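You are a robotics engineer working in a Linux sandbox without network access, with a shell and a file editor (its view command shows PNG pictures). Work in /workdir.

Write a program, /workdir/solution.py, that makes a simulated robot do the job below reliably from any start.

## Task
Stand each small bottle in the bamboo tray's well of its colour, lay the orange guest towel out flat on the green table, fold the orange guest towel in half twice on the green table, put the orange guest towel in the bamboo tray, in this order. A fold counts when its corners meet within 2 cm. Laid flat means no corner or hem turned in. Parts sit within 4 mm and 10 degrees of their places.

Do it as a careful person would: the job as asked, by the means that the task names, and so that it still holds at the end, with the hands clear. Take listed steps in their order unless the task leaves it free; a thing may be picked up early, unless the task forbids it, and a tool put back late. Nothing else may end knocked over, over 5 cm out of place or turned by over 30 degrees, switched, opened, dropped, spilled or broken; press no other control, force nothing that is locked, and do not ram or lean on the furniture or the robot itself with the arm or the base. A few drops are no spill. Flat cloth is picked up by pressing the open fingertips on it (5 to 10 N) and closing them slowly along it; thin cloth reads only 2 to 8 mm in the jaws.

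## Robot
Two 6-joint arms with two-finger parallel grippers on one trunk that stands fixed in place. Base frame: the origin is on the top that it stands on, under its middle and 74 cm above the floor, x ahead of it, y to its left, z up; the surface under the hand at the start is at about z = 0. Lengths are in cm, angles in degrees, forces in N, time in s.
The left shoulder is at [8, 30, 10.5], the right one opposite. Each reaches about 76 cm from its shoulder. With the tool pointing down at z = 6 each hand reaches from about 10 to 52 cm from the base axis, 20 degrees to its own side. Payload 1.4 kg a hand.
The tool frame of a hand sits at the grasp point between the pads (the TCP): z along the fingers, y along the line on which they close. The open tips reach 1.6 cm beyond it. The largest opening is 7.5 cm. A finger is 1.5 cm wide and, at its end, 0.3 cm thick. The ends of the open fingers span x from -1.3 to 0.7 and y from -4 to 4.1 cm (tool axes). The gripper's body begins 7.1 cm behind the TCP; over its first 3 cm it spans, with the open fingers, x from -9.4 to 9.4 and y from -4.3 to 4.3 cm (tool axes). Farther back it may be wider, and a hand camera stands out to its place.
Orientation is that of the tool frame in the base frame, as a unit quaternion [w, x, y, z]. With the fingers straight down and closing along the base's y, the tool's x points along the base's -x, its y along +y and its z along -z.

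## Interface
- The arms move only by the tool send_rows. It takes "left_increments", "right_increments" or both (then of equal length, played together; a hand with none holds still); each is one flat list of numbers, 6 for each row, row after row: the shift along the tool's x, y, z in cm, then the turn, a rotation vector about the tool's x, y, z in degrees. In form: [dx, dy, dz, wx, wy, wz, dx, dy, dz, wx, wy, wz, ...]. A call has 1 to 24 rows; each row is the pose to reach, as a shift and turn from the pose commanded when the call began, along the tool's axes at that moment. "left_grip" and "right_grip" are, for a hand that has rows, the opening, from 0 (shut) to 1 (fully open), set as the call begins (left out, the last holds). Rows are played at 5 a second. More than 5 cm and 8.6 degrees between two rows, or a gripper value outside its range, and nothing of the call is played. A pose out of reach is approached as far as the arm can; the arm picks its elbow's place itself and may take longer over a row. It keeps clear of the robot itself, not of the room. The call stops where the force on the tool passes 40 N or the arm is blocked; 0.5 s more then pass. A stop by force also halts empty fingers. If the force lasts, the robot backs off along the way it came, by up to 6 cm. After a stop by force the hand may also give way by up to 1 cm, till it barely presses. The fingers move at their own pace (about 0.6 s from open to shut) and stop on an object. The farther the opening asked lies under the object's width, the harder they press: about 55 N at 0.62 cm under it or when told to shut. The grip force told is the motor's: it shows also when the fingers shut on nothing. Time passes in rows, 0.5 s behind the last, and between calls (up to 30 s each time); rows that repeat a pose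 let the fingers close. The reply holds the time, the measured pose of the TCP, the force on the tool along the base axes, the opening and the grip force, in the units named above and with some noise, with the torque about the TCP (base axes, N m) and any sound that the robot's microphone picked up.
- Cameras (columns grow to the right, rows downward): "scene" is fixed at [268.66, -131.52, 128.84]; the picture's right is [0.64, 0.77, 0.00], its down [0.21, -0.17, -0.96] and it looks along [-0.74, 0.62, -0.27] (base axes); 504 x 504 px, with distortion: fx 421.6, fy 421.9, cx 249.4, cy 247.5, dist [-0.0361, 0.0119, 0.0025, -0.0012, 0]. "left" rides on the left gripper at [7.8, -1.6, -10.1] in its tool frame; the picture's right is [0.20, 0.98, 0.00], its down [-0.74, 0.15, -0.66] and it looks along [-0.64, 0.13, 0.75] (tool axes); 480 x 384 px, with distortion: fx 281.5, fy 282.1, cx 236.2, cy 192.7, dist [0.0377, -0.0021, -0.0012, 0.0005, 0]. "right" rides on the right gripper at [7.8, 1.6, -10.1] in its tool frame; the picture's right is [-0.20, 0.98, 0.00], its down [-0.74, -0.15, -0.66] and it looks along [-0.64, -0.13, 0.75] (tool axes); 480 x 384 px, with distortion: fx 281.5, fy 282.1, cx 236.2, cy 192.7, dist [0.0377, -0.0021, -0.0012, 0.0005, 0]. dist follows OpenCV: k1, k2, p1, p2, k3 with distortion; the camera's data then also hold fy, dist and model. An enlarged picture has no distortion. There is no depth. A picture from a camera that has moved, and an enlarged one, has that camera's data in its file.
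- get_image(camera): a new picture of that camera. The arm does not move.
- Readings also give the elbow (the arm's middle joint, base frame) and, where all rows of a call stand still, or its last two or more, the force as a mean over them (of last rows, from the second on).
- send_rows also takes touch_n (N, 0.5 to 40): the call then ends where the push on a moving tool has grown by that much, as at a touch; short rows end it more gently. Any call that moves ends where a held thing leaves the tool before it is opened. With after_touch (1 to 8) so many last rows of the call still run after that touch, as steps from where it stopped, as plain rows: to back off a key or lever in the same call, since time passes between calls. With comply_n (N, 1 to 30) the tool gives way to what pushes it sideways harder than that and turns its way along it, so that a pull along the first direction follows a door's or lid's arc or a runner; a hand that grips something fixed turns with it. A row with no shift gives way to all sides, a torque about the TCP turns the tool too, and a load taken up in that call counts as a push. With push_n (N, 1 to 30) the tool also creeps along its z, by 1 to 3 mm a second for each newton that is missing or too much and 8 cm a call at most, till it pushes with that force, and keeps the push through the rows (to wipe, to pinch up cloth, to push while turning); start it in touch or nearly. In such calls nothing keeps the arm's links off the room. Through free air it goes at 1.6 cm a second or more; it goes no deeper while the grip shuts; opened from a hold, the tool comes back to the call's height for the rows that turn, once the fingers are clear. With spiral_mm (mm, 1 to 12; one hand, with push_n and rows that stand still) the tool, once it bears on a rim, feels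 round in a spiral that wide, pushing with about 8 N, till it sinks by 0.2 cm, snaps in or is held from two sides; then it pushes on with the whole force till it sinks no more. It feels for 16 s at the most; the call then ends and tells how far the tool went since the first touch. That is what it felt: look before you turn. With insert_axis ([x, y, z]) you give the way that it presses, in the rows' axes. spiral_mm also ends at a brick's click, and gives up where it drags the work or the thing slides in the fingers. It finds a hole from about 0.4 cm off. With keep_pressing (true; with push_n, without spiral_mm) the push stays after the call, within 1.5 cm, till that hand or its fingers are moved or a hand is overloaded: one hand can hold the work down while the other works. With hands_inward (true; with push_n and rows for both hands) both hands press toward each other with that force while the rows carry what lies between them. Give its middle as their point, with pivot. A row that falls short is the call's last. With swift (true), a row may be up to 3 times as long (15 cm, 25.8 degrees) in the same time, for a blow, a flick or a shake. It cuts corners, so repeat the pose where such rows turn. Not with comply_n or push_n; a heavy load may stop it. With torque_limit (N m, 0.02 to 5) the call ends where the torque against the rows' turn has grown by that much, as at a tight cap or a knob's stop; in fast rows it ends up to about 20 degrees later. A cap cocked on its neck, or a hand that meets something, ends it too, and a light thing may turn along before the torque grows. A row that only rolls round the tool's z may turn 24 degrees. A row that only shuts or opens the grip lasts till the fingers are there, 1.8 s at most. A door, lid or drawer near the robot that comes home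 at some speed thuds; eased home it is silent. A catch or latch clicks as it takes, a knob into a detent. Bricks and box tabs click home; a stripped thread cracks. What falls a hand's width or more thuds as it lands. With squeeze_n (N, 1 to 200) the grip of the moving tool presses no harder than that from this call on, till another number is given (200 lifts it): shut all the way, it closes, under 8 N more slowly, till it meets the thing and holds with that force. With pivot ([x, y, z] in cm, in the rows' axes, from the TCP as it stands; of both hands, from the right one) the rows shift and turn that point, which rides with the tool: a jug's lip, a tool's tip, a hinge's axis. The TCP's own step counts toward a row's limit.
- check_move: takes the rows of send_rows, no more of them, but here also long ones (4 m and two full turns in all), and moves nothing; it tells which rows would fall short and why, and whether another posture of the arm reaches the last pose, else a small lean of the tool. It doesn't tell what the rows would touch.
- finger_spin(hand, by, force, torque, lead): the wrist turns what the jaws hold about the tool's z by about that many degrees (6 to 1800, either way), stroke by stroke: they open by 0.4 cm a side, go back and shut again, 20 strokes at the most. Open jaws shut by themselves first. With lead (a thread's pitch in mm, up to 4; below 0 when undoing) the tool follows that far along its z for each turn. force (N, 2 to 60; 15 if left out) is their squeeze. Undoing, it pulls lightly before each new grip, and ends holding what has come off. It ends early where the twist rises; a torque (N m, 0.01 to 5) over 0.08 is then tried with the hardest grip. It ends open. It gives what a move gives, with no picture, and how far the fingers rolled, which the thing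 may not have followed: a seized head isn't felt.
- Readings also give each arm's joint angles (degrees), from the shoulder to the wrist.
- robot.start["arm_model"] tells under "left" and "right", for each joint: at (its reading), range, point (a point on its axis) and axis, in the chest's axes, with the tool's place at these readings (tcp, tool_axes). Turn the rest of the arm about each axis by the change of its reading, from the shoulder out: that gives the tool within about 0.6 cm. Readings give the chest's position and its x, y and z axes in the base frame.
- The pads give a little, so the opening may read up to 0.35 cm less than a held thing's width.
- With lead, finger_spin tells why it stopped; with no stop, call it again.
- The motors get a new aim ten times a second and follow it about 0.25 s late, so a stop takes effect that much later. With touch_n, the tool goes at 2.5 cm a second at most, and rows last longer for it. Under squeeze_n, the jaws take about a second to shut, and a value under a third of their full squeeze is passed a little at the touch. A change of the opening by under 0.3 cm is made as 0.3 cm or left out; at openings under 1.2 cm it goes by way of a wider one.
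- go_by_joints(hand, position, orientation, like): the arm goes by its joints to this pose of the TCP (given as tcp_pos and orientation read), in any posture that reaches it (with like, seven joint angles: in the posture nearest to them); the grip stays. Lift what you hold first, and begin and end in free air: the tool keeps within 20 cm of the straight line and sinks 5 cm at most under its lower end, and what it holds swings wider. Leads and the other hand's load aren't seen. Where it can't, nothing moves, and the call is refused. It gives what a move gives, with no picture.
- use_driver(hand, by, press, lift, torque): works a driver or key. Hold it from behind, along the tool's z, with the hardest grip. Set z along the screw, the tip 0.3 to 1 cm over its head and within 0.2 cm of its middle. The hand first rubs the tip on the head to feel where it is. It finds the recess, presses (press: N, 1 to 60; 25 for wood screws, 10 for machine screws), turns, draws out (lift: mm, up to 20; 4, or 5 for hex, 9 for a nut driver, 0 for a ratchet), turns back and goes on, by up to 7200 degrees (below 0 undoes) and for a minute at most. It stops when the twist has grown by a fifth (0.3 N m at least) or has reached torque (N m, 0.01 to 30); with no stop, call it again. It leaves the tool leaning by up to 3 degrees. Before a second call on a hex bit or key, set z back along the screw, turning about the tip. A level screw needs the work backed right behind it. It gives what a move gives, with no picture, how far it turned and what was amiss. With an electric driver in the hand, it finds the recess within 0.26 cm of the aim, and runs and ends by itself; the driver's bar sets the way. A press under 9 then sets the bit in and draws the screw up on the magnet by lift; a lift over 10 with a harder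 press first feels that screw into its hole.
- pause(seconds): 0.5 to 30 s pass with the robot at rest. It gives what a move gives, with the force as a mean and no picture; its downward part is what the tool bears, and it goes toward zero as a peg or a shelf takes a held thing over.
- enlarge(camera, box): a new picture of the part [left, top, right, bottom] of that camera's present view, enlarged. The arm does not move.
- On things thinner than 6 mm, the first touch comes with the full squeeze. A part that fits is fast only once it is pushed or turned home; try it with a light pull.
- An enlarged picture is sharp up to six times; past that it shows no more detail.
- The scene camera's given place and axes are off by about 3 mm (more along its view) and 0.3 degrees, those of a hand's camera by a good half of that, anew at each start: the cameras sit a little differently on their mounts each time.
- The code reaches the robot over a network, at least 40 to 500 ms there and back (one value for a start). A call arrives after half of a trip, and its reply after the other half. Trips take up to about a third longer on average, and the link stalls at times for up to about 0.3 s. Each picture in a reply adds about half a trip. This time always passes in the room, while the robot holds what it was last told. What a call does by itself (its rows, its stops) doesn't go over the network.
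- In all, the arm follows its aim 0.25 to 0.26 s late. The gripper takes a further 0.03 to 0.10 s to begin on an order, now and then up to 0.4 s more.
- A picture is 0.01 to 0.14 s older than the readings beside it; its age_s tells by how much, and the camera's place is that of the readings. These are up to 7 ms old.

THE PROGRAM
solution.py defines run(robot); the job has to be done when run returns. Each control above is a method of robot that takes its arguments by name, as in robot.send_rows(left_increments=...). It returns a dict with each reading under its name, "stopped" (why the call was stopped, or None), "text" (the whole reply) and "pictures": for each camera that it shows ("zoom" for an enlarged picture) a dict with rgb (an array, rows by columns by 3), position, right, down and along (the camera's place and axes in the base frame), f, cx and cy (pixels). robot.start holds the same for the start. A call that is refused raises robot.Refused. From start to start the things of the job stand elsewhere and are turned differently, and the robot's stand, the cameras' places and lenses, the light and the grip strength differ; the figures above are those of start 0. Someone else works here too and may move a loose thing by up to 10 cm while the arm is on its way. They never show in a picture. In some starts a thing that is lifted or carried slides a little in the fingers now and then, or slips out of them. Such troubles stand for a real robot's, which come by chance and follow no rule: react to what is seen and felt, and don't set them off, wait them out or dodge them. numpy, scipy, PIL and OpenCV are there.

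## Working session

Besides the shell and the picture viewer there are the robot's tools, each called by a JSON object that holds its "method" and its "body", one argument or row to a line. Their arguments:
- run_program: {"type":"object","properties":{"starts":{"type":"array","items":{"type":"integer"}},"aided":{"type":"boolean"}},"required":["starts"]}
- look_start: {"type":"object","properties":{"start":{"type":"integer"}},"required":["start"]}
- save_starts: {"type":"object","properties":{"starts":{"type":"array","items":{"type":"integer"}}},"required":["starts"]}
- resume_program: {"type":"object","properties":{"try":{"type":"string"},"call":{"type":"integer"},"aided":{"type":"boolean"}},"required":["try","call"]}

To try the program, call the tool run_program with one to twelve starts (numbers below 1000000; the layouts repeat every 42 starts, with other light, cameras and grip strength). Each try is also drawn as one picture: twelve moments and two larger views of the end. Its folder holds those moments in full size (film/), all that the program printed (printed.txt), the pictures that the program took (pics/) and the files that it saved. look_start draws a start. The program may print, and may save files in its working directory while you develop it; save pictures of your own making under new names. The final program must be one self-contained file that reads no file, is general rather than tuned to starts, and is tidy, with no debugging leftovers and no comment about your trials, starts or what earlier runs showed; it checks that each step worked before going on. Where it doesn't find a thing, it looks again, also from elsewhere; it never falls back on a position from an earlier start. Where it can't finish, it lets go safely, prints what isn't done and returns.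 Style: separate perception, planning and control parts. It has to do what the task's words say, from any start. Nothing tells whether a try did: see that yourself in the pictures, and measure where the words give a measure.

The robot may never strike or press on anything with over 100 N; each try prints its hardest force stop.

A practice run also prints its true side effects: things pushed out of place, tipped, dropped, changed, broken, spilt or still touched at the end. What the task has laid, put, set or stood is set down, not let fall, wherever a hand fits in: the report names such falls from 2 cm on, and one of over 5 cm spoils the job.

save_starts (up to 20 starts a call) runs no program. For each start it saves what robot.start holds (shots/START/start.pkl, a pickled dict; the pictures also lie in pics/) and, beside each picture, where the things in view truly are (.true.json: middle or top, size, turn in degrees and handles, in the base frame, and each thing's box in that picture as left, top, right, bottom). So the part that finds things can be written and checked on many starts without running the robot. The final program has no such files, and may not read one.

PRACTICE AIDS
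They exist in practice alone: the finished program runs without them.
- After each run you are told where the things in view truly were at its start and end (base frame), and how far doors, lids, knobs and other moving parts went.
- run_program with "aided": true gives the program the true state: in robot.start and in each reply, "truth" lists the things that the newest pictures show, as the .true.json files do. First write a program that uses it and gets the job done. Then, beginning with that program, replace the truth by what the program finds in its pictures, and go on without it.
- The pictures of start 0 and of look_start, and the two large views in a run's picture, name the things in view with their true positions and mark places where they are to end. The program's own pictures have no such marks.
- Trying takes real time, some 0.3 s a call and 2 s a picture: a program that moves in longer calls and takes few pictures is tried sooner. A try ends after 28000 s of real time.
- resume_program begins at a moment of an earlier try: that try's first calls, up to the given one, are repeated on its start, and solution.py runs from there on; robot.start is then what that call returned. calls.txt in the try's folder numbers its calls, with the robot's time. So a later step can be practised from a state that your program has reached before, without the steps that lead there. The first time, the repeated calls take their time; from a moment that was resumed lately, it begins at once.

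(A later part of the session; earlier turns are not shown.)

{"method": "run_program", "body": {
  "starts": [1,32,39],
  "aided": true
}}

```text
start 1: the program crashed; ended at 402 s after 204 calls; force stops 0; side effects: none; picture: runs/019_start1/film.png
truly, at the start (base frame, cm): bamboo tray middle [37.5, 28.3, 1.3], turned 102.0 degrees; small hand cream bottle middle [42.3, -31.2, 4.3], turned 75.0 degrees; small bath foam bottle middle [49.6, -39.6, 4.3], turned 75.0 degrees; small shower gel bottle middle [48.3, -32.8, 4.3], turned 75.0 degrees; small sun lotion bottle middle [37.7, -36.3, 4.3], turned 75.0 degrees; small pillow mist bottle middle [43.7, -38.0, 4.3], turned 75.0 degrees; orange guest towel middle [40.5, -7.4, 2.0], its own corners [[37.7, -16.3, 0.3], [45.3, -4.3, 0.3], [49.2, 0.9, 2.8], [32.4, -15.0, 0.3]], 27% lying open; green table top [28.0, -5.0, 0.0], turned 90.0 degrees; bamboo tray top [40.2, 28.8, 0.6], turned 102.0 degrees; small grey tray middle [44.5, -35.0, 0.7], turned 75.0 degrees
truly, at the end (base frame, cm): bamboo tray middle [37.5, 28.3, 1.3], turned 102.0 degrees; small hand cream bottle middle [42.3, -31.2, 4.3], turned 75.0 degrees; small bath foam bottle middle [48.1, -37.3, 4.3], turned 68.0 degrees; small shower gel bottle middle [23.9, 25.5, 4.5], turned 174.0 degrees; small sun lotion bottle middle [23.2, 29.5, 4.5], turned -176.0 degrees; small pillow mist bottle middle [22.2, 33.6, 4.5], turned -129.0 degrees; orange guest towel middle [40.5, -7.4, 2.0], its own corners [[37.7, -16.3, 0.3], [45.3, -4.3, 0.3], [49.2, 0.9, 2.8], [32.4, -15.0, 0.3]], 27% lying open; green table top [28.0, -5.0, 0.0], turned 90.0 degrees; bamboo tray top [40.2, 28.8, 0.6], turned 102.0 degrees; small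 grey tray middle [44.5, -35.0, 0.7], turned 75.0 degrees
surveyed 110 189.6 [array([ 0.22, -0.39,  0.2 ,  0.64, -1.73, -2.47]), array([-0.64, -0.36, -0.61, -3.77,  2.05, -1.66])]
well purple [22.22 33.61  2.6 ] [22.26 33.66  2.6 ]
settled [ 0.02 -0.    0.44] [ 11.6  -14.37 120.74  72.53   1.74   0.44]
pushed [ 0.09 -0.05 -0.43] [0.19 0.08 0.61]
spiral [ 0.01 -0.09 -1.81] [0.47 0.05 6.26] None
well yellow [23.01 29.6   2.6 ] [23.1  29.57  2.6 ]
settled [-0.01  0.04  0.48] [ -9.2  -13.99 120.95  72.56   2.02 -23.58]
pushed [ 0.05  0.02 -0.41] [0.27 0.11 0.44]
spiral [ 0.07  0.07 -2.26] [ 0.25 -0.31  6.06] None
well blue [23.81 25.59  2.6 ] [23.85 25.52  2.6 ]
settled [0.03 0.04 0.49] [-18.93 -10.73 118.09  71.45   1.66 -13.97]
pushed [ 0.06  0.08 -0.4 ] [ 0.05 -0.27  0.51]
spiral [ 0.05  0.05 -2.26] [ 0.34 -0.26  6.16] None
STOPPED 204 stopped in row 6 (right hand): the held thing left the tool; the commanded pose is now the measured one
Traceback (most recent call last):
  File "solution.py", line 1132, in run
    BottleWork(k,sc).run()
    ~~~~~~~~~~~~~~~~~~~~^^
  File "solution.py", line 1071, in run
    self.set_down(giver, colour, self.pick(giver, colour), spot)
    ~~~~~~~~~~~~~^^^^^^^^^^^^^^^^^^^^^^^^^^^^^^^^^^^^^^^^^^^^^^^
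  File "solution.py", line 1035, in set_down
    axes = self.carry(hand, colour, hold, foot)
  File "solution.py", line 1026, in carry
    raise Setback(f"the {colour} bottle did not stay in the jaws")
<run_path>.Setback: the green bottle did not stay in the jaws

start 32: the program ran to its end; ended at 544 s after 248 calls; force stops 0; side effects: none; picture: runs/019_start32/film.png
truly, at the start (base frame, cm): bamboo tray middle [28.9, 11.1, 1.3], turned 83.0 degrees; small hand cream bottle middle [41.3, -43.8, 4.3], turned 66.0 degrees; small bath foam bottle middle [47.2, -53.2, 4.3], turned 66.0 degrees; small shower gel bottle middle [46.9, -46.3, 4.3], turned 66.0 degrees; small sun lotion bottle middle [35.9, -48.1, 4.3], turned 66.0 degrees; small pillow mist bottle middle [41.5, -50.7, 4.3], turned 66.0 degrees; orange guest towel middle [40.5, -17.4, 2.0], its own corners [[37.7, -26.3, 0.3], [45.3, -14.3, 0.3], [49.2, -9.1, 2.8], [32.4, -25.0, 0.3]], 27% lying open; green table top [28.0, -15.0, 0.0], turned 90.0 degrees; bamboo tray top [31.6, 10.7, 0.6], turned 83.0 degrees; small grey tray middle [42.8, -47.9, 0.7], turned 66.0 degrees
truly, at the end (base frame, cm): bamboo tray middle [28.9, 11.1, 1.3], turned 83.0 degrees; small hand cream bottle middle [14.1, 4.8, 4.5], turned 155.0 degrees; small bath foam bottle middle [14.6, 8.9, 4.5], turned 156.0 degrees; small shower gel bottle middle [15.1, 13.0, 4.5], turned 171.0 degrees; small sun lotion bottle middle [15.6, 17.0, 4.5], turned -173.0 degrees; small pillow mist bottle middle [16.1, 21.1, 4.5], turned -169.0 degrees; orange guest towel middle [40.5, -17.4, 2.0], its own corners [[37.7, -26.3, 0.3], [45.3, -14.3, 0.3], [49.2, -9.1, 2.8], [32.4, -25.0, 0.3]], 27% lying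 open; green table top [28.0, -15.0, 0.0], turned 90.0 degrees; bamboo tray top [31.5, 10.7, 0.6], turned 83.0 degrees; small grey tray middle [42.8, -47.9, 0.7], turned 66.0 degrees
surveyed 111 203.5 [array([ 0.05, -0.33, -0.37, -2.5 , -0.13, -2.35]), array([-1.03, -0.81,  0.22,  3.54,  2.51,  5.36])]
well purple [16.12 21.04  2.6 ] [16.17 21.06  2.6 ]
settled [ 0.03 -0.09  0.52] [-38.77 -18.06 123.89  77.65   0.2    0.96]
pushed [-0.03 -0.   -0.25] [ 0.21 -0.51  0.3 ]
spiral [-0.14  0.1  -2.  ] [ 0.27 -0.64  6.12] None
well yellow [15.61 16.94  2.6 ] None
settled [-0.03  0.02  0.47] [-51.23 -12.47 120.05  76.11   0.06  -1.49]
pushed [-0.08  0.08 -0.53] [ 0.06 -0.25  0.53]
spiral [-0.13  0.08 -2.  ] [ 0.38 -0.8   6.18] None
well blue [15.08 12.85  2.6 ] [15.14 12.92  2.6 ]
settled [-0.04  0.05  0.54] [-58.94  -5.57 113.99  75.08   0.08   1.66]
pushed [-0.1   0.08 -0.37] [ 0.37 -0.59  0.42]
spiral [-0.15  0.07 -2.03] [ 0.2  -0.86  6.07] None
well green [14.55  8.76  2.6 ] [14.62  8.84  2.6 ]
settled [-0.04 -0.01  0.5 ] [-65.6    1.17 107.65  74.25  -0.28  -1.88]
pushed [-0.03  0.08 -0.53] [-0.15 -0.9   0.38]
spiral [-0.12  0.07 -2.02] [-0.02 -0.8   6.16] None
well pink [14.03  4.7   2.6 ] [13.97  4.76  2.6 ]
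settled [-0.04  0.02  0.53] [-70.81   8.76  99.3   75.31   0.06  -2.26]
pushed [-0.02  0.07 -0.67] [ 0.29 -0.67  0.77]
spiral [-0.03  0.05 -2.  ] [ 0.42 -0.82  6.26] None

start 39: the program crashed; ended at 291 s after 154 calls; force stops 0; side effects: none; picture: runs/019_start39/film.png
truly, at the start (base frame, cm): bamboo tray middle [24.2, 58.1, 1.3], turned 78.0 degrees; small hand cream bottle middle [28.0, -8.3, 4.3], turned 107.0 degrees; small bath foam bottle middle [38.7, -11.5, 4.3], turned 107.0 degrees; small shower gel bottle middle [33.9, -6.5, 4.3], turned 107.0 degrees; small sun lotion bottle middle [26.8, -15.1, 4.3], turned 107.0 degrees; small pillow mist bottle middle [32.7, -13.3, 4.3], turned 107.0 degrees; orange guest towel middle [35.5, 17.6, 2.0], its own corners [[32.7, 8.7, 0.3], [40.3, 20.7, 0.3], [44.2, 25.9, 2.8], [27.4, 10.0, 0.3]], 27% lying open; green table top [23.0, 20.0, 0.0], turned 90.0 degrees; bamboo tray top [26.8, 57.5, 0.6], turned 78.0 degrees; small grey tray middle [31.8, -10.3, 0.7], turned 107.0 degrees
truly, at the end (base frame, cm): bamboo tray middle [24.2, 58.1, 1.3], turned 78.0 degrees; small hand cream bottle middle [28.0, -8.3, 4.3], turned 107.0 degrees; small bath foam bottle middle [38.7, -11.5, 4.3], turned 107.0 degrees; small shower gel bottle middle [33.9, -6.5, 4.3], turned 107.0 degrees; small sun lotion bottle middle [27.8, 41.0, 3.9], turned -127.0 degrees; orange guest towel middle [35.5, 17.6, 2.0], its own corners [[32.7, 8.7, 0.3], [40.3, 20.7, 0.3], [44.2, 25.9, 2.8], [27.4, 10.0, 0.3]], 27% lying open; green table top [23.0, 20.0, 0.0], turned 90.0 degrees; bamboo tray top [26.8, 57.5, 0.6], turned 78.0 degrees; small grey tray middle [31.8, -10.3, 0.7], turned 107.0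 degrees
surveyed 108 192.1 [array([-0.27,  0.02, -0.53,  3.84,  1.51, -2.5 ]), array([ 0.25, -0.31, -0.08,  0.67, -0.21,  1.57])]
well purple [11.98 69.48  2.6 ] [12.04 69.17  2.6 ]
settled [ 0.08 -0.02  0.52] [83.22 40.43 51.62 83.24 -1.45 -0.46]
pushed [0.05 0.01 0.26] [-0.15  1.79  3.71]
STOPPED 135 stopped in row 12 (left hand): it sank and bears again, or is held from two sides; the commanded pose is now the measured one
spiral [-0.32 -0.26 -1.62] [0.04 0.22 6.02] stopped in row 12 (left hand): it sank and bears again, or is held from two sides; the commanded pose is now the measured one
STOPPED 154 stopped in row 7 (left hand): the held thing left the tool; the commanded pose is now the measured one
Traceback (most recent call last):
  File "solution.py", line 1132, in run
    BottleWork(k,sc).run()
    ~~~~~~~~~~~~~~~~~~~~^^
  File "solution.py", line 1073, in run
    self.insert(placer, colour, self.pick(placer, colour))
    ~~~~~~~~~~~^^^^^^^^^^^^^^^^^^^^^^^^^^^^^^^^^^^^^^^^^^^
  File "solution.py", line 1045, in insert
    axes = self.carry(hand, colour, hold, well)
  File "solution.py", line 1026, in carry
    raise Setback(f"the {colour} bottle did not stay in the jaws")
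<run_path>.Setback: the yellow bottle did not stay in the jaws
```

```bash
cd /workdir; ls -la . src exp; wc -l src/*.py exp/*.py
```

```text
.:
total 9512
drwxr-xr-x 10 agent agent    4096 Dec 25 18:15 .
drwxr-xr-x 22 root  root     4096 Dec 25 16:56 ..
drwxr-xr-x  2 agent agent    4096 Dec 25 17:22 __pycache__
-rwxr-xr-x  1 agent agent     211 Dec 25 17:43 build.sh
-rw-r--r--  1 agent agent   89321 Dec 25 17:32 cal0.pkl
-rw-r--r--  1 agent agent    1162 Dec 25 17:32 cal0.py
-rw-r--r--  1 agent agent    1248 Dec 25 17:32 cal1.py
-rw-r--r--  1 agent agent 9429694 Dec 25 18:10 cal2.pkl
-rw-r--r--  1 agent agent     963 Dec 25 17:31 col0.py
-rw-r--r--  1 agent agent    4789 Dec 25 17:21 dev.py
drwxr-xr-x  2 agent agent    4096 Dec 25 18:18 exp
-rw-r--r--  1 agent agent    1570 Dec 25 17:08 kin0.py
-rw-r--r--  1 agent agent    2191 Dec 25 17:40 lay.py
-rw-r--r--  1 agent agent    2200 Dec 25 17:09 lib0.py
-rw-r--r--  1 agent agent     641 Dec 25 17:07 mont.py
-rw-r--r--  1 agent agent     627 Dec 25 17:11 mrun.py
-rw-r--r--  1 agent agent    3765 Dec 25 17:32 per0.py
drwxr-xr-x  2 agent agent    4096 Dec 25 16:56 pics
-rw-r--r--  1 agent agent    1385 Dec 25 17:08 pnp0.py
drwxr-xr-x 28 agent agent    4096 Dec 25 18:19 runs
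drwxr-xr-x 46 agent agent    4096 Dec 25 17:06 shots
-rw-r--r--  1 agent agent   54355 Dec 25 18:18 solution.py
drwxr-xr-x  2 agent agent    4096 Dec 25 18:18 src
drwxr-xr-x  3 agent agent    4096 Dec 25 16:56 start0
-rw-r--r--  1 agent agent     588 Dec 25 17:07 summ.py
-rw-r--r--  1 agent agent    1625 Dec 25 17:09 t1.py
-rw-r--r--  1 agent agent     410 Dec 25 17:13 t2.py
-rw-r--r--  1 agent agent     809 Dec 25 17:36 t3.py
-rw-r--r--  1 agent agent     736 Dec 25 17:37 t4.py
-rw-r--r--  1 agent agent    1386 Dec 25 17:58 tcal.py
-rw-r--r--  1 agent agent    1779 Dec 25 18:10 tcal2.py
-rw-r--r--  1 agent agent    1868 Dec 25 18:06 tcal3.py
-rw-r--r--  1 agent agent    1653 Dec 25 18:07 tcal4.py
-rw-r--r--  1 agent agent     521 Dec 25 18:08 tcal5.py
-rw-r--r--  1 agent agent    1650 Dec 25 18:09 tcal6.py
-rw-r--r--  1 agent agent     828 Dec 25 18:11 tcal7.py
-rw-r--r--  1 agent agent    1063 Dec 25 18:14 tcol.py
-rw-r--r--  1 agent agent    1353 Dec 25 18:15 tcol2.py
-rw-r--r--  1 agent agent    1064 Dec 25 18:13 tmap.py
drwxr-xr-x  2 agent agent    4096 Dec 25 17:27 view

exp:
total 32
drwxr-xr-x  2 agent agent 4096 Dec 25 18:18 .
drwxr-xr-x 10 agent agent 4096 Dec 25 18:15 ..
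-rw-r--r--  1 agent agent 2833 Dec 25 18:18 common.py
-rw-r--r--  1 agent agent  441 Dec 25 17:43 e1.py
-rw-r--r--  1 agent agent  906 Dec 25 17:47 e2.py
-rw-r--r--  1 agent agent  767 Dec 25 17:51 e3.py
-rw-r--r--  1 agent agent 1197 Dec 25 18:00 e4.py
-rw-r--r--  1 agent agent  234 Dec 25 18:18 e5.py

src:
total 76
drwxr-xr-x  2 agent agent  4096 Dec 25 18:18 .
drwxr-xr-x 10 agent agent  4096 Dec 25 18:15 ..
-rw-r--r--  1 agent agent 12247 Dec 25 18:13 10_geometry.py
-rw-r--r--  1 agent agent 12004 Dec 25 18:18 20_perception.py
-rw-r--r--  1 agent agent  3367 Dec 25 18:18 22_map.py
-rw-r--r--  1 agent agent  4688 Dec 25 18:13 30_planning.py
-rw-r--r--  1 agent agent  4226 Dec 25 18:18 32_plan_bottles.py
-rw-r--r--  1 agent agent  4724 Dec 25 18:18 40_control.py
-rw-r--r--  1 agent agent  2078 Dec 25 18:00 45_skills.py
-rw-r--r--  1 agent agent  3409 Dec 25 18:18 50_survey.py
-rw-r--r--  1 agent agent  4545 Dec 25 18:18 55_bottles.py
  283 src/10_geometry.py
  238 src/20_perception.py
   78 src/22_map.py
   95 src/30_planning.py
   80 src/32_plan_bottles.py
   97 src/40_control.py
   47 src/45_skills.py
   67 src/50_survey.py
   89 src/55_bottles.py
   53 exp/common.py
   11 exp/e1.py
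   14 exp/e2.py
   13 exp/e3.py
   19 exp/e4.py
    6 exp/e5.py
 1190 total
```

```bash
cd /workdir; cat src/10_geometry.py src/20_perception.py
```

```text
"""Stands the bottles in their wells, spreads the towel, folds it twice and puts it in the tray.

Lengths are in cm, angles in degrees, forces in N. The parts are: geometry, perception,
planning, control and the job itself.
"""
import itertools
from dataclasses import dataclass
from typing import Callable

import cv2
import numpy as np
from scipy import ndimage
from scipy.optimize import least_squares
from scipy.sparse.csgraph import dijkstra
from scipy.spatial.transform import Rotation

HANDS = ("left", "right")
SIDE = {"left": 1, "right": -1}
OTHER = {"left": "right", "right": "left"}
UP = np.array([0.0, 0.0, 1.0])

BOTTLE_RADIUS, BOTTLE_HEIGHT, CAP_RADIUS = 1.4, 7.8, 1.1
GREY_TRAY_FLOOR = 0.4
TRAY_LENGTH, TRAY_WIDTH, TRAY_TOP, TRAY_FLOOR = 33.6, 21.0, 2.6, 0.6
WELL_RADIUS, RING_RADIUS, WELL_PITCH, WELL_ROW_OFFSET = 1.52, 2.0, 4.1, 14.0
BED_OFFSET = 2.7


class Setback(Exception):
    """A step did not work out; the caller may look again and retry."""


# ======================================================================================
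# Geometry: rotations, the arms' kinematics and clearances
# ======================================================================================

FINGERS_DOWN = np.diag([-1.0, 1.0, -1.0])
JOINT_LOW = np.array([-148.0, -88.0, 22.0, -88.0, -88.0, -118.0])
JOINT_HIGH = np.array([148.0, 118.0, 175.0, 88.0, 88.0, 118.0])
HOME = np.array([0.0, 24.9, 72.7, 82.3, 0.0, 0.0])
JOINT_SOFTNESS = np.array([0.0, 0.07, 0.06, 0.2, 0.3, 0.0])
ERROR_SPREAD = np.array([0.7, 0.6, 0.6, 3, 2, 4] + [0.12] * 3 + [0.2] * 3 + [0.2] * 3 + [0.4])
SHOULDER_OFFSET, UPPER_ARM, WRIST_DROP = 2.0, 26.4, 7.4
FOREARM = np.array([24.5, 0.0, 6.0])
WRIST_TO_TCP = np.array([-4.4, 0.0, -16.62])
TIP_REACH, FULL_OPENING = 1.6, 7.5


def turn(axis, degrees):
    """Rotation matrices about the x, y or z axis (0, 1, 2) for any array of angles."""
    angle = np.radians(degrees)
    i, j = (axis + 1) % 3, (axis + 2) % 3
    matrix = np.zeros(np.shape(angle) + (3, 3))
    matrix[..., axis, axis] = 1
    matrix[..., i, i] = matrix[..., j, j] = np.cos(angle)
    matrix[..., j, i] = np.sin(angle)
    matrix[..., i, j] = -np.sin(angle)
    return matrix


def to_rotvec(matrix):
    return Rotation.from_matrix(matrix).as_rotvec(degrees=True)


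def from_rotvec(degrees):
    return Rotation.from_rotvec(degrees, degrees=True).as_matrix()


def norm(vectors):
    return np.linalg.norm(vectors, axis=-1)


def unit(vectors):
    return vectors / np.maximum(norm(vectors), 1e-9)[..., None]


def heading(vector):
    return np.degrees(np.arctan2(vector[..., 1], vector[..., 0]))


def direction(degrees):
    return np.stack([np.cos(np.radians(degrees)), np.sin(np.radians(degrees))], -1)


def across(vector):
    """The plane vector turned a quarter turn to the left."""
    return np.stack([-vector[..., 1], vector[..., 0]], -1)


def wrap(degrees):
    return (degrees + 180) % 360 - 180


def at_height(points, z):
    points = np.asarray(points, float)[..., :2]
    return np.concatenate([points, np.broadcast_to(z, points.shape[:-1])[..., None]], -1)


def tool_axes(yaw, lean=0.0):
    """Tool orientation with level jaws; the camera looks, and the fingers lean, toward yaw."""
    return turn(2, yaw) @ turn(1, -np.asarray(lean, float)) @ FINGERS_DOWN


def tool_reading(readings, hand):
    w, x, y, z = readings[hand + "_orientation"]
    return np.array(readings[hand + "_tcp_pos"], float), Rotation.from_quat([x, y, z, w]).as_matrix()


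def picture_axes(picture):
    left, _, right = np.linalg.svd(np.column_stack([picture["right"], picture["down"], picture["along"]]))
    return left @ right


@dataclass
class Block:
    """An upright obstacle on the table, given by its height and the level distance from it."""
    height: float
    side_distance: Callable

    def distance(self, points):
        beside, above = self.side_distance(points), points[..., 2] - self.height
        return np.hypot(np.maximum(beside, 0), np.maximum(above, 0)) + np.minimum(np.maximum(beside, above), 0)


def bottle_block(cap):
    return Block(cap[2], lambda points: norm(points[..., :2] - cap[:2]) - BOTTLE_RADIUS)


MAST = np.array([[0, 0, 1, 5.0]] + [[-0.16 * z, 0, z, 3.0] for z in range(6, 60, 5)] + [[-9, 0, 63, 7.0]])


def sphere_gap(first, second):
    """Least gap between two sets of spheres (x, y, z, radius), for each leading index."""
    first, second = first[..., :, None, :], second[..., None, :, :]
    return (norm(first[..., :3] - second[..., :3]) - first[..., 3] - second[..., 3]).min(axis=(-2, -1))


class Arm:
    """One arm's kinematics. Joints: swing, shoulder, elbow, wrist pitch, wrist lean, roll.

    The true angles differ from the motors' readings by offsets and by a sag under gravity, which
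    the readings make up for in the home posture only, and the camera sits a little off its
    stated place. The calibration estimates these errors.
    """

    def __init__(self, hand, start):
        self.hand = hand
        self.side = SIDE[hand]
        self.base = np.array([6.0, 30.0 * self.side, 10.5])
        self.set_errors(np.zeros(len(ERROR_SPREAD)))
        place, axes = tool_reading(start, hand)
        picture = start["pictures"][hand]
        self.camera_place = (picture["position"] - place) @ axes
        self.camera_axes = axes.T @ picture_axes(picture)

    def set_errors(self, errors):
        """Takes the errors in units of ERROR_SPREAD."""
        self.errors = errors
        self.offsets, shift, self.mount_shift, self.mount_turn, sag = np.split(errors * ERROR_SPREAD, [6, 9, 12, 15])
        self.softness = JOINT_SOFTNESS * (1 + sag)
        self.shift = shift + self.read_pose(HOME)[0] - self.read_pose(HOME + self.deflection(HOME))[0]

    def deflection(self, joints):
        """True angles less readings."""
        upper, fore, hand = np.moveaxis(np.radians(np.cumsum(joints[..., 1:4], -1) - [0, 90, 180]), -1, 0)
        wrist = -1.5 * np.sin(hand)
        elbow = wrist + 5.3 * np.cos(fore) + 1.5 * np.sin(fore)
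        lean = -0.7 * np.sin(np.radians(joints[..., 4])) * np.cos(hand)
        torques = np.stack([0 * hand, elbow + 8.8 * np.sin(upper), elbow, wrist, lean, 0 * hand], -1)
        return self.offsets + self.softness * torques

    def true_links(self, joints):
        return [(place + self.shift, axes) for place, axes in self.links(joints + self.deflection(joints))]

    def links(self, angles):
        """Places and orientations along the arm, from the shoulder to the TCP."""
        angles = np.asarray(angles, float)
        swing = turn(2, angles[..., 0])
        upper = swing @ turn(1, angles[..., 1])
        fore = upper @ turn(1, angles[..., 2] - 90)
        wrist = fore @ turn(1, angles[..., 3] - 90)
        hand = wrist @ turn(0, angles[..., 4]) @ turn(2, angles[..., 5])
        shoulder = self.base + SHOULDER_OFFSET * swing[..., 0]
        elbow = shoulder + UPPER_ARM * upper[..., 2]
        pitch = elbow + fore @ FOREARM
        centre = pitch - WRIST_DROP * wrist[..., 2]
        return [(shoulder, upper), (elbow, fore), (centre, wrist), (centre + hand @ WRIST_TO_TCP, hand @ FINGERS_DOWN)]

    def read_pose(self, joints):
        """The TCP's pose as the robot reckons it."""
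        return self.links(joints)[-1]

    def pose(self, joints):
        """The TCP's true pose at these joint readings."""
        return self.true_links(joints)[-1]

    def camera(self, joints):
        place, axes = self.pose(joints)
        return (place + axes @ (self.camera_place + self.mount_shift),
                axes @ from_rotvec(self.mount_turn) @ self.camera_axes)

    def picture_joints(self, picture):
        axes = picture_axes(picture) @ self.camera_axes.T
        return self.read_joints(picture["position"] - axes @ self.camera_place, axes)

    def read_joints(self, place, axes):
        """Inverse of read_pose; out of reach, the elbow comes out beyond its range."""
        hand = axes @ FINGERS_DOWN
        centre = place - hand @ WRIST_TO_TCP - self.base
        swing = heading(centre)
        local = turn(2, -swing) @ hand
        pitch = np.arctan2(local[..., 0, 2], local[..., 2, 2])
        lean = -np.arcsin(np.clip(local[..., 1, 2], -1, 1))
        roll = np.arctan2(local[..., 1, 0], local[..., 1, 1])
        out = norm(centre[..., :2]) - SHOULDER_OFFSET + WRIST_DROP * np.sin(pitch)
        up = centre[..., 2] + WRIST_DROP * np.cos(pitch)
        fore = norm(FOREARM)
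        cosine = (out ** 2 + up ** 2 - UPPER_ARM ** 2 - fore ** 2) / (2 * UPPER_ARM * fore)
        bend = np.arccos(np.clip(cosine, -1, 1))
        shoulder = np.arctan2(out, up) - np.arctan2(fore * np.sin(bend), UPPER_ARM + fore * np.cos(bend))
        elbow = bend + np.arctan2(FOREARM[2], FOREARM[0]) - np.maximum(cosine - 1, 0)
        rest = np.stack([shoulder, elbow, pitch + np.pi - shoulder - elbow, lean, roll], -1)
        return np.concatenate([swing[..., None], np.degrees(rest)], -1)

    def solve(self, place, axes):
        """Joint readings at which the TCP truly has this pose."""
        angles = self.read_joints(place - self.shift, axes)
        return angles - self.deflection(angles - self.offsets)

    def reach(self, place, axes):
        """Like solve, but the fingers lean away from the shoulder as far as the joints need."""
        place = np.asarray(place, float)
        outward = turn(2, heading(place - self.base))
        leans = turn(1, -np.arange(0.0, 120.0)).reshape((-1,) + (1,) * (place.ndim - 1) + (3, 3))
        joints = self.solve(place, outward @ leans @ np.swapaxes(outward, -1, -2) @ axes)
        least = np.minimum(self.joint_margin(joints), 2).argmax(axis=0)
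        return np.take_along_axis(joints, least[None, ..., None], 0)[0]

    @staticmethod
    def joint_margin(joints):
        return np.minimum(joints - JOINT_LOW, JOINT_HIGH - joints).min(axis=-1)

    def spheres(self, joints, opening=FULL_OPENING, load=()):
        """Spheres covering the arm's links, its wrist and its hand with a load (tool frame)."""
        shoulder, elbow, wrist, tool = self.true_links(joints)
        jaw = opening / 2
        fingers = [[x, sign * (jaw + y), z, radius] for sign in (-1, 1) for x, y, z, radius in (
            (-0.2, 0.1, 1.0, 0.6), (-0.6, 0.4, -0.8, 1.0), (-1.4, 0.7, -3.2, 1.8),
            (-4.6, 0.3, -4.6, 1.6), (-8.0, 0.0, -5.4, 1.5))]
        body = [[-4.4, 0, -9.0, 4.8], [-4.4, 0, -13.0, 3.3], [3.0, -self.side, -11.0, 1.0], [*self.camera_place, 2.2]]

        def carried(frame, local):
            local = np.array(local, float)
            centres = frame[0][..., None, :] + local[:, :3] @ np.swapaxes(frame[1], -1, -2)
            return at_radius(centres, local[:, 3])

        post = carried(shoulder, [[0, 0, z, 4.3 if z == 0 else 3.5] for z in (0, 5, 10, 15, 20, 26)])
        foot = np.broadcast_to([*self.base[:2], 4.0, 4.2], post.shape[:-2] + (1, 4))
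        fore = carried(elbow, [[x, 0, 6, 3.5] for x in (0, 6, 12, 18)] + [[*FOREARM, 4.0]])
        motors = carried(wrist, [[0, 0, 1.5, 3.8], [5.5, 0, 0, 3.8]])
        return np.concatenate([foot, post, fore], -2), motors, carried(tool, fingers + body + list(load))

    def all_spheres(self, joints, opening=FULL_OPENING):
        return np.concatenate(self.spheres(joints, opening), -2)

    def clearance(self, joints, blocks=(), neighbour=None, opening=FULL_OPENING, load=(), floor=0.0):
        """Least gap to the arm itself, the mast, the other arm's spheres, blocks and a floor."""
        links, motors, hand = self.spheres(joints, opening, load)
        front = np.concatenate([motors, hand], -2)
        moving = np.concatenate([links[..., 3:, :], front], -2)
        gaps = [sphere_gap(hand, links), sphere_gap(motors, links[..., :7, :]), sphere_gap(moving, MAST),
                (front[..., 2] - front[..., 3]).min(-1) - floor,
                ((self.links(joints)[2][0] - self.base)[..., :2] * direction(joints[..., 0])).sum(-1) - 4]
        if neighbour is not None:
            gaps.append(sphere_gap(moving, neighbour))
        gaps += [(block.distance(front) - front[..., 3]).min(-1) for block in blocks]
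        return np.min(gaps, axis=0)


def at_radius(centres, radii):
    return np.concatenate([centres, np.broadcast_to(radii, centres.shape[:-1])[..., None]], -1)



# ======================================================================================
# Perception: pictures, bottles, wells and the calibration from them
# ======================================================================================

LOG_CHANNELS = np.array([[1 / 3, -0.5, 1.0], [1 / 3, 1.0, 0.0], [1 / 3, -0.5, -1.0]], np.float32)
TABLE_SHADE = np.array([-0.5, 0.185, 0.075])
COLOURS = {"yellow": (46, 68, 0.58), "green": (92, 150, 0.46), "blue": (200, 245, 0.38),
           "purple": (255, 305, 0.36), "pink": (310, 360, 0.18)}
SHADES = {**COLOURS, "table": (66, 150, 0.12, 0.4, 0.3), "towel": (4, 31, 0.45), "bamboo": (31, 50, 0.3)}
PICTURE_SIZE = np.array([480, 384])


def to_hsv(image):
    return cv2.cvtColor(image, cv2.COLOR_RGB2HSV).transpose(2, 0, 1)


def shade_mask(hsv, hue_low, hue_high, least_saturation, most_saturation=1.1, least_value=0.15):
    hue, saturation, value = hsv
    return ((hue > hue_low) & (hue < hue_high) & (saturation > least_saturation)
            & (saturation < most_saturation) & (value > least_value))


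class Camera:
    """A hand's camera; it keeps the white balance that it finds from the table's colour."""

    def __init__(self, arm, picture):
        self.arm = arm
        self.lens = np.array([[picture["f"], 0, picture["cx"]], [0, picture["fy"], picture["cy"]], [0, 0, 1.0]])
        self.distortion = np.array(picture["dist"], float)
        self.table = TABLE_SHADE

    def balanced(self, rgb):
        """The picture with its brightness, warmth and strength of colour set by the table's."""
        logs = np.log((rgb.astype(np.float32) + 3) / 258) @ LOG_CHANNELS
        light, green, warm = np.moveaxis(cv2.blur(logs, (5, 5)), -1, 0)
        table = (light > -1.2) & (green > 0.075) & (green < 0.33) & (np.abs(warm - TABLE_SHADE[2]) < 0.27)
        if table.mean() > 0.04:
            self.table = np.median(logs[table], axis=0)
        strength = np.clip(TABLE_SHADE[1] / self.table[1], 0.75, 1.8)
        logs = (logs - self.table) * [1, strength, strength] + TABLE_SHADE
        return np.exp(logs @ np.linalg.inv(LOG_CHANNELS)).astype(np.float32)

    def project(self, pose, points):
        local = (np.asarray(points, float) - pose[0]) @ pose[1]
        x, y = np.moveaxis(local[..., :2] / np.maximum(local[..., 2:], 1e-3), -1, 0)
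        k1, k2, p1, p2, k3 = self.distortion
        square = np.minimum(x * x + y * y, 2.0)
        radial = 1 + square * (k1 + square * (k2 + square * k3))
        bent = np.stack([x * radial + 2 * p1 * x * y + p2 * (square + 2 * x * x),
                         y * radial + 2 * p2 * x * y + p1 * (square + 2 * y * y)], -1)
        bent[(local[..., 2] < 1) | (square >= 2.0)] = 9.0
        return bent * np.diag(self.lens)[:2] + self.lens[:2, 2]


class View:
    """One picture; its pose follows the arm's calibration as that improves."""

    def __init__(self, camera, picture):
        self.camera = camera
        self.joints = camera.arm.picture_joints(picture)
        self.image = camera.balanced(picture["rgb"])
        self.hsv = to_hsv(cv2.GaussianBlur(self.image, (0, 0), 0.7))

    @property
    def pose(self):
        return self.camera.arm.camera(self.joints)

    def mask(self, shade):
        return shade_mask(self.hsv, *SHADES[shade]).astype(np.float32)

    def project(self, points):
        return self.camera.project(self.pose, points)

    def on_plane(self, pixels, z):
        place, axes = self.pose
        flat = cv2.undistortPoints(np.array(pixels, float).reshape(-1, 1, 2), self.camera.lens, self.camera.distortion)
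        rays = np.column_stack([flat[:, 0], np.ones(len(flat))]) @ axes.T
        points = place + rays * (z - place[2]) / np.minimum(rays[:, 2:], -1e-3)
        return points.reshape(np.shape(pixels)[:-1] + (3,))

    def sample(self, layer, points):
        """The layer's values where these points appear; zero outside the picture."""
        pixels = self.project(points).astype(np.float32)
        rows = pixels.reshape(len(pixels), -1, 2)
        return cv2.remap(layer, rows[..., 0], rows[..., 1], cv2.INTER_LINEAR).reshape(pixels.shape[:-1] + layer.shape[2:])

    def patches(self, shade, z, least_pixels=12):
        """Where the patches of a shade lie on a level plane, within the arms' reach."""
        joined = cv2.dilate(self.mask(shade).astype(np.uint8), np.ones((5, 5), np.uint8))
        count, labels, _, centres = cv2.connectedComponentsWithStats(joined)
        sizes = np.bincount(labels.ravel(), self.mask(shade).ravel(), count)
        places = [self.on_plane(centres[i], z) for i in np.argsort(-sizes)[:4] if sizes[i] >= least_pixels]
        return [place for place in places if 0 < place[0] < 70 and abs(place[1]) < 75]


def plane_grid(centre, reach, step, z):
    ticks = np.arange(-reach, reach + step / 2, step)
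    return at_height(np.stack(np.meshgrid(centre[0] + ticks, centre[1] + ticks, indexing="ij"), -1), z)


def disc_kernel(inner, outer, step):
    ticks = np.arange(-round(outer / step), round(outer / step) + 1) * step
    radii = np.hypot(*np.meshgrid(ticks, ticks))
    kernel = ((radii >= inner) & (radii <= outer)).astype(np.float32)
    return kernel / kernel.sum()


def fit_circle(view, centre, radius, usable=None, rays=48):
    """Moves a level circle onto the edge near it; gives its centre and the share of it that fits."""
    spokes = at_height(direction(np.arange(rays) * 360 / rays), 0)
    model = np.column_stack([spokes[:, :2], np.ones(rays)])
    growth, index = 0.0, np.arange(rays)
    for reach in (0.3, 0.24, 0.22):
        ticks = np.linspace(-reach, reach, 25)
        profile = view.sample(view.image, centre + spokes[:, None] * (radius + growth + ticks)[:, None])
        slope = norm(ndimage.gaussian_filter1d(profile, 1.5, axis=1, order=1))
        peak = slope[:, 1:-1].argmax(axis=1) + 1
        before, top, after = (slope[index, peak + k] for k in (-1, 0, 1))
        between = np.clip(0.5 * (before - after) / np.minimum(before - 2 * top + after, -1e-9), -1, 1)
        misses = ticks[peak] + between * (ticks[1] - ticks[0])
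        valid = (top >= before) & (top >= after) & (profile.max(axis=2).min(axis=1) > 0.02)
        if usable is not None:
            valid &= usable(centre, spokes)
        change = np.zeros(3)
        for tolerance in (reach, 0.12, 0.06, 0.05):
            weights = valid * np.minimum(top / (np.median(top) + 1e-9), 1) / (1 + ((misses - model @ change) / tolerance) ** 2)
            change = np.linalg.solve(model.T @ (model * weights[:, None]) + np.diag([0.01, 0.01, 2.0]),
                                     model.T @ (weights * misses) - [0, 0, 2.0 * growth])
        centre, growth = centre + [change[0], change[1], 0], growth + change[2]
    return centre, np.mean(valid & (np.abs(misses - model @ change) < 0.07))


def find_cap(view, colour, z, near=None, reach=6.0):
    """The centre of the cap of a standing bottle, whose top is at this height, or None."""
    mask = view.mask(colour)
    brightness = mask * view.hsv[2]
    spokes = at_height(direction(np.arange(0, 360, 15)), 0)
    found = []
    for centre in view.patches(colour, z, 40) if near is None else [near]:
        grid = plane_grid(centre, reach, 0.1, z)
        places = grid[cv2.filter2D(view.sample(mask, grid), -1, disc_kernel(0, 0.9, 0.1)) > 0.93][:30000]
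        if len(places):
            inner, outer = (view.sample(brightness, places[:, None] + spokes * (CAP_RADIUS + by)) for by in (-0.17, 0.17))
            away = spokes[:, :2] @ ((places - view.pose[0])[:, :2] / (view.pose[0][2] - z)).T
            clear_behind = 1 - (view.sample(mask, places[:, None] + spokes * 1.5) * np.clip(away.T * 4 - 0.8, 0, 1)).mean(axis=1) * 4
            scores = np.clip((inner - outer) / inner.mean(axis=1)[:, None] / 0.15, -1, 1).mean(axis=1) + clear_behind + inner.mean(axis=1)
            found.append((scores.max(), places[scores.argmax()]))
    if not found:
        return None
    centre, share = fit_circle(view, max(found, key=lambda entry: entry[0])[1], CAP_RADIUS)
    rim = view.sample(view.hsv[2], centre + spokes * (CAP_RADIUS + 0.4))
    return centre if share > 0.6 and rim.min() > 0 else None


def find_well(view, colour, near=None, reach=4.0, least_share=0.7):
    """The centre of the mouth of the well with a ring of this colour, or None."""
    mask = view.mask(colour)
    found = []
    for centre in view.patches(colour, TRAY_TOP) if near is None else [near]:
        grid = plane_grid(centre, reach + RING_RADIUS, 0.1, TRAY_TOP)
        seen = view.sample(mask, grid)
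        scores = (cv2.filter2D(seen, -1, disc_kernel(WELL_RADIUS + 0.1, RING_RADIUS - 0.1, 0.1), borderType=0)
                  - cv2.filter2D(seen, -1, disc_kernel(0, WELL_RADIUS - 0.2, 0.1), borderType=0))
        found.append((scores.max(), grid.reshape(-1, 3)[scores.argmax()]))
    score, centre = max(found, key=lambda entry: entry[0], default=(0, None))
    if score < 0.35:
        return None

    def open_rim(centre, spokes):
        return ((view.sample(mask, centre + spokes * (WELL_RADIUS + 0.25)) > 0.2)
                & (view.sample(mask, centre + spokes * (WELL_RADIUS - 0.3)) < 0.5))

    centre, share = fit_circle(view, centre, WELL_RADIUS, open_rim)
    return centre if share > least_share else None


@dataclass
class Sighting:
    view: View
    name: tuple
    pixel: np.ndarray
    height: float

    def place(self):
        return self.view.on_plane(self.pixel, self.height)


def sight_landmarks(view):
    """The wells and the caps of the bottles in the grey tray that this view shows."""
    places = {}
    for colour in COLOURS:
        places["well", colour] = find_well(view, colour)
        places["cap", colour] = find_cap(view, colour, GREY_TRAY_FLOOR + BOTTLE_HEIGHT)
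    return [Sighting(view, name, view.project(place), place[2]) for name, place in places.items() if place is not None]


def agreed_places(sightings):
    """For each landmark, the place that lies nearest to all its sightings."""
    places = {}
    for name in {sighting.name for sighting in sightings}:
        seen = np.array([sighting.place() for sighting in sightings if sighting.name == name])
        places[name] = seen[np.minimum(norm(seen[:, None] - seen), 8).sum(axis=1).argmin()]
    return places


def calibrate(arms, sightings):
    """Fits joint offsets, camera mounts and landmarks; gives the landmarks and each miss in pixels."""
    guess = agreed_places(sightings)
    names = sorted(guess)
    which = np.array([names.index(sighting.name) for sighting in sightings])
    heights = np.array([guess[name][2] for name in names])
    unknowns = len(ERROR_SPREAD) * len(arms)
    groups = []
    for arm in arms:
        own = [i for i, sighting in enumerate(sightings) if sighting.view.camera.arm is arm]
        if own:
            groups.append((sightings[own[0]].view.camera, own, np.array([sightings[i].view.joints for i in own])))
    pixels = np.array([sighting.pixel for sighting in sightings])

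    def landmarks(values):
        return at_height(values[unknowns:].reshape(-1, 2), heights)

    def misses(values):
        for arm, errors in zip(arms, values[:unknowns].reshape(len(arms), -1)):
            arm.set_errors(errors)
        shown = np.zeros_like(pixels)
        for camera, own, joints in groups:
            place, axes = camera.arm.camera(joints)
            shown[own] = camera.project((place[:, None], axes), landmarks(values)[which[own], None])[:, 0]
        return shown - pixels

    values = np.concatenate([arm.errors for arm in arms] + [guess[name][:2] for name in names])
    for tolerance in (40.0, 15.0, 5.0, 2.0, 1.2, 1.2):
        weights = 0.8 / max(tolerance / 4, 1) / np.sqrt(1 + (norm(misses(values)) / tolerance) ** 2)
        values = least_squares(lambda tried: np.concatenate([(misses(tried) * weights[:, None]).ravel(),
                                                             tried[:unknowns]]), values, max_nfev=8).x
    return dict(zip(names, landmarks(values))), norm(misses(values))
```

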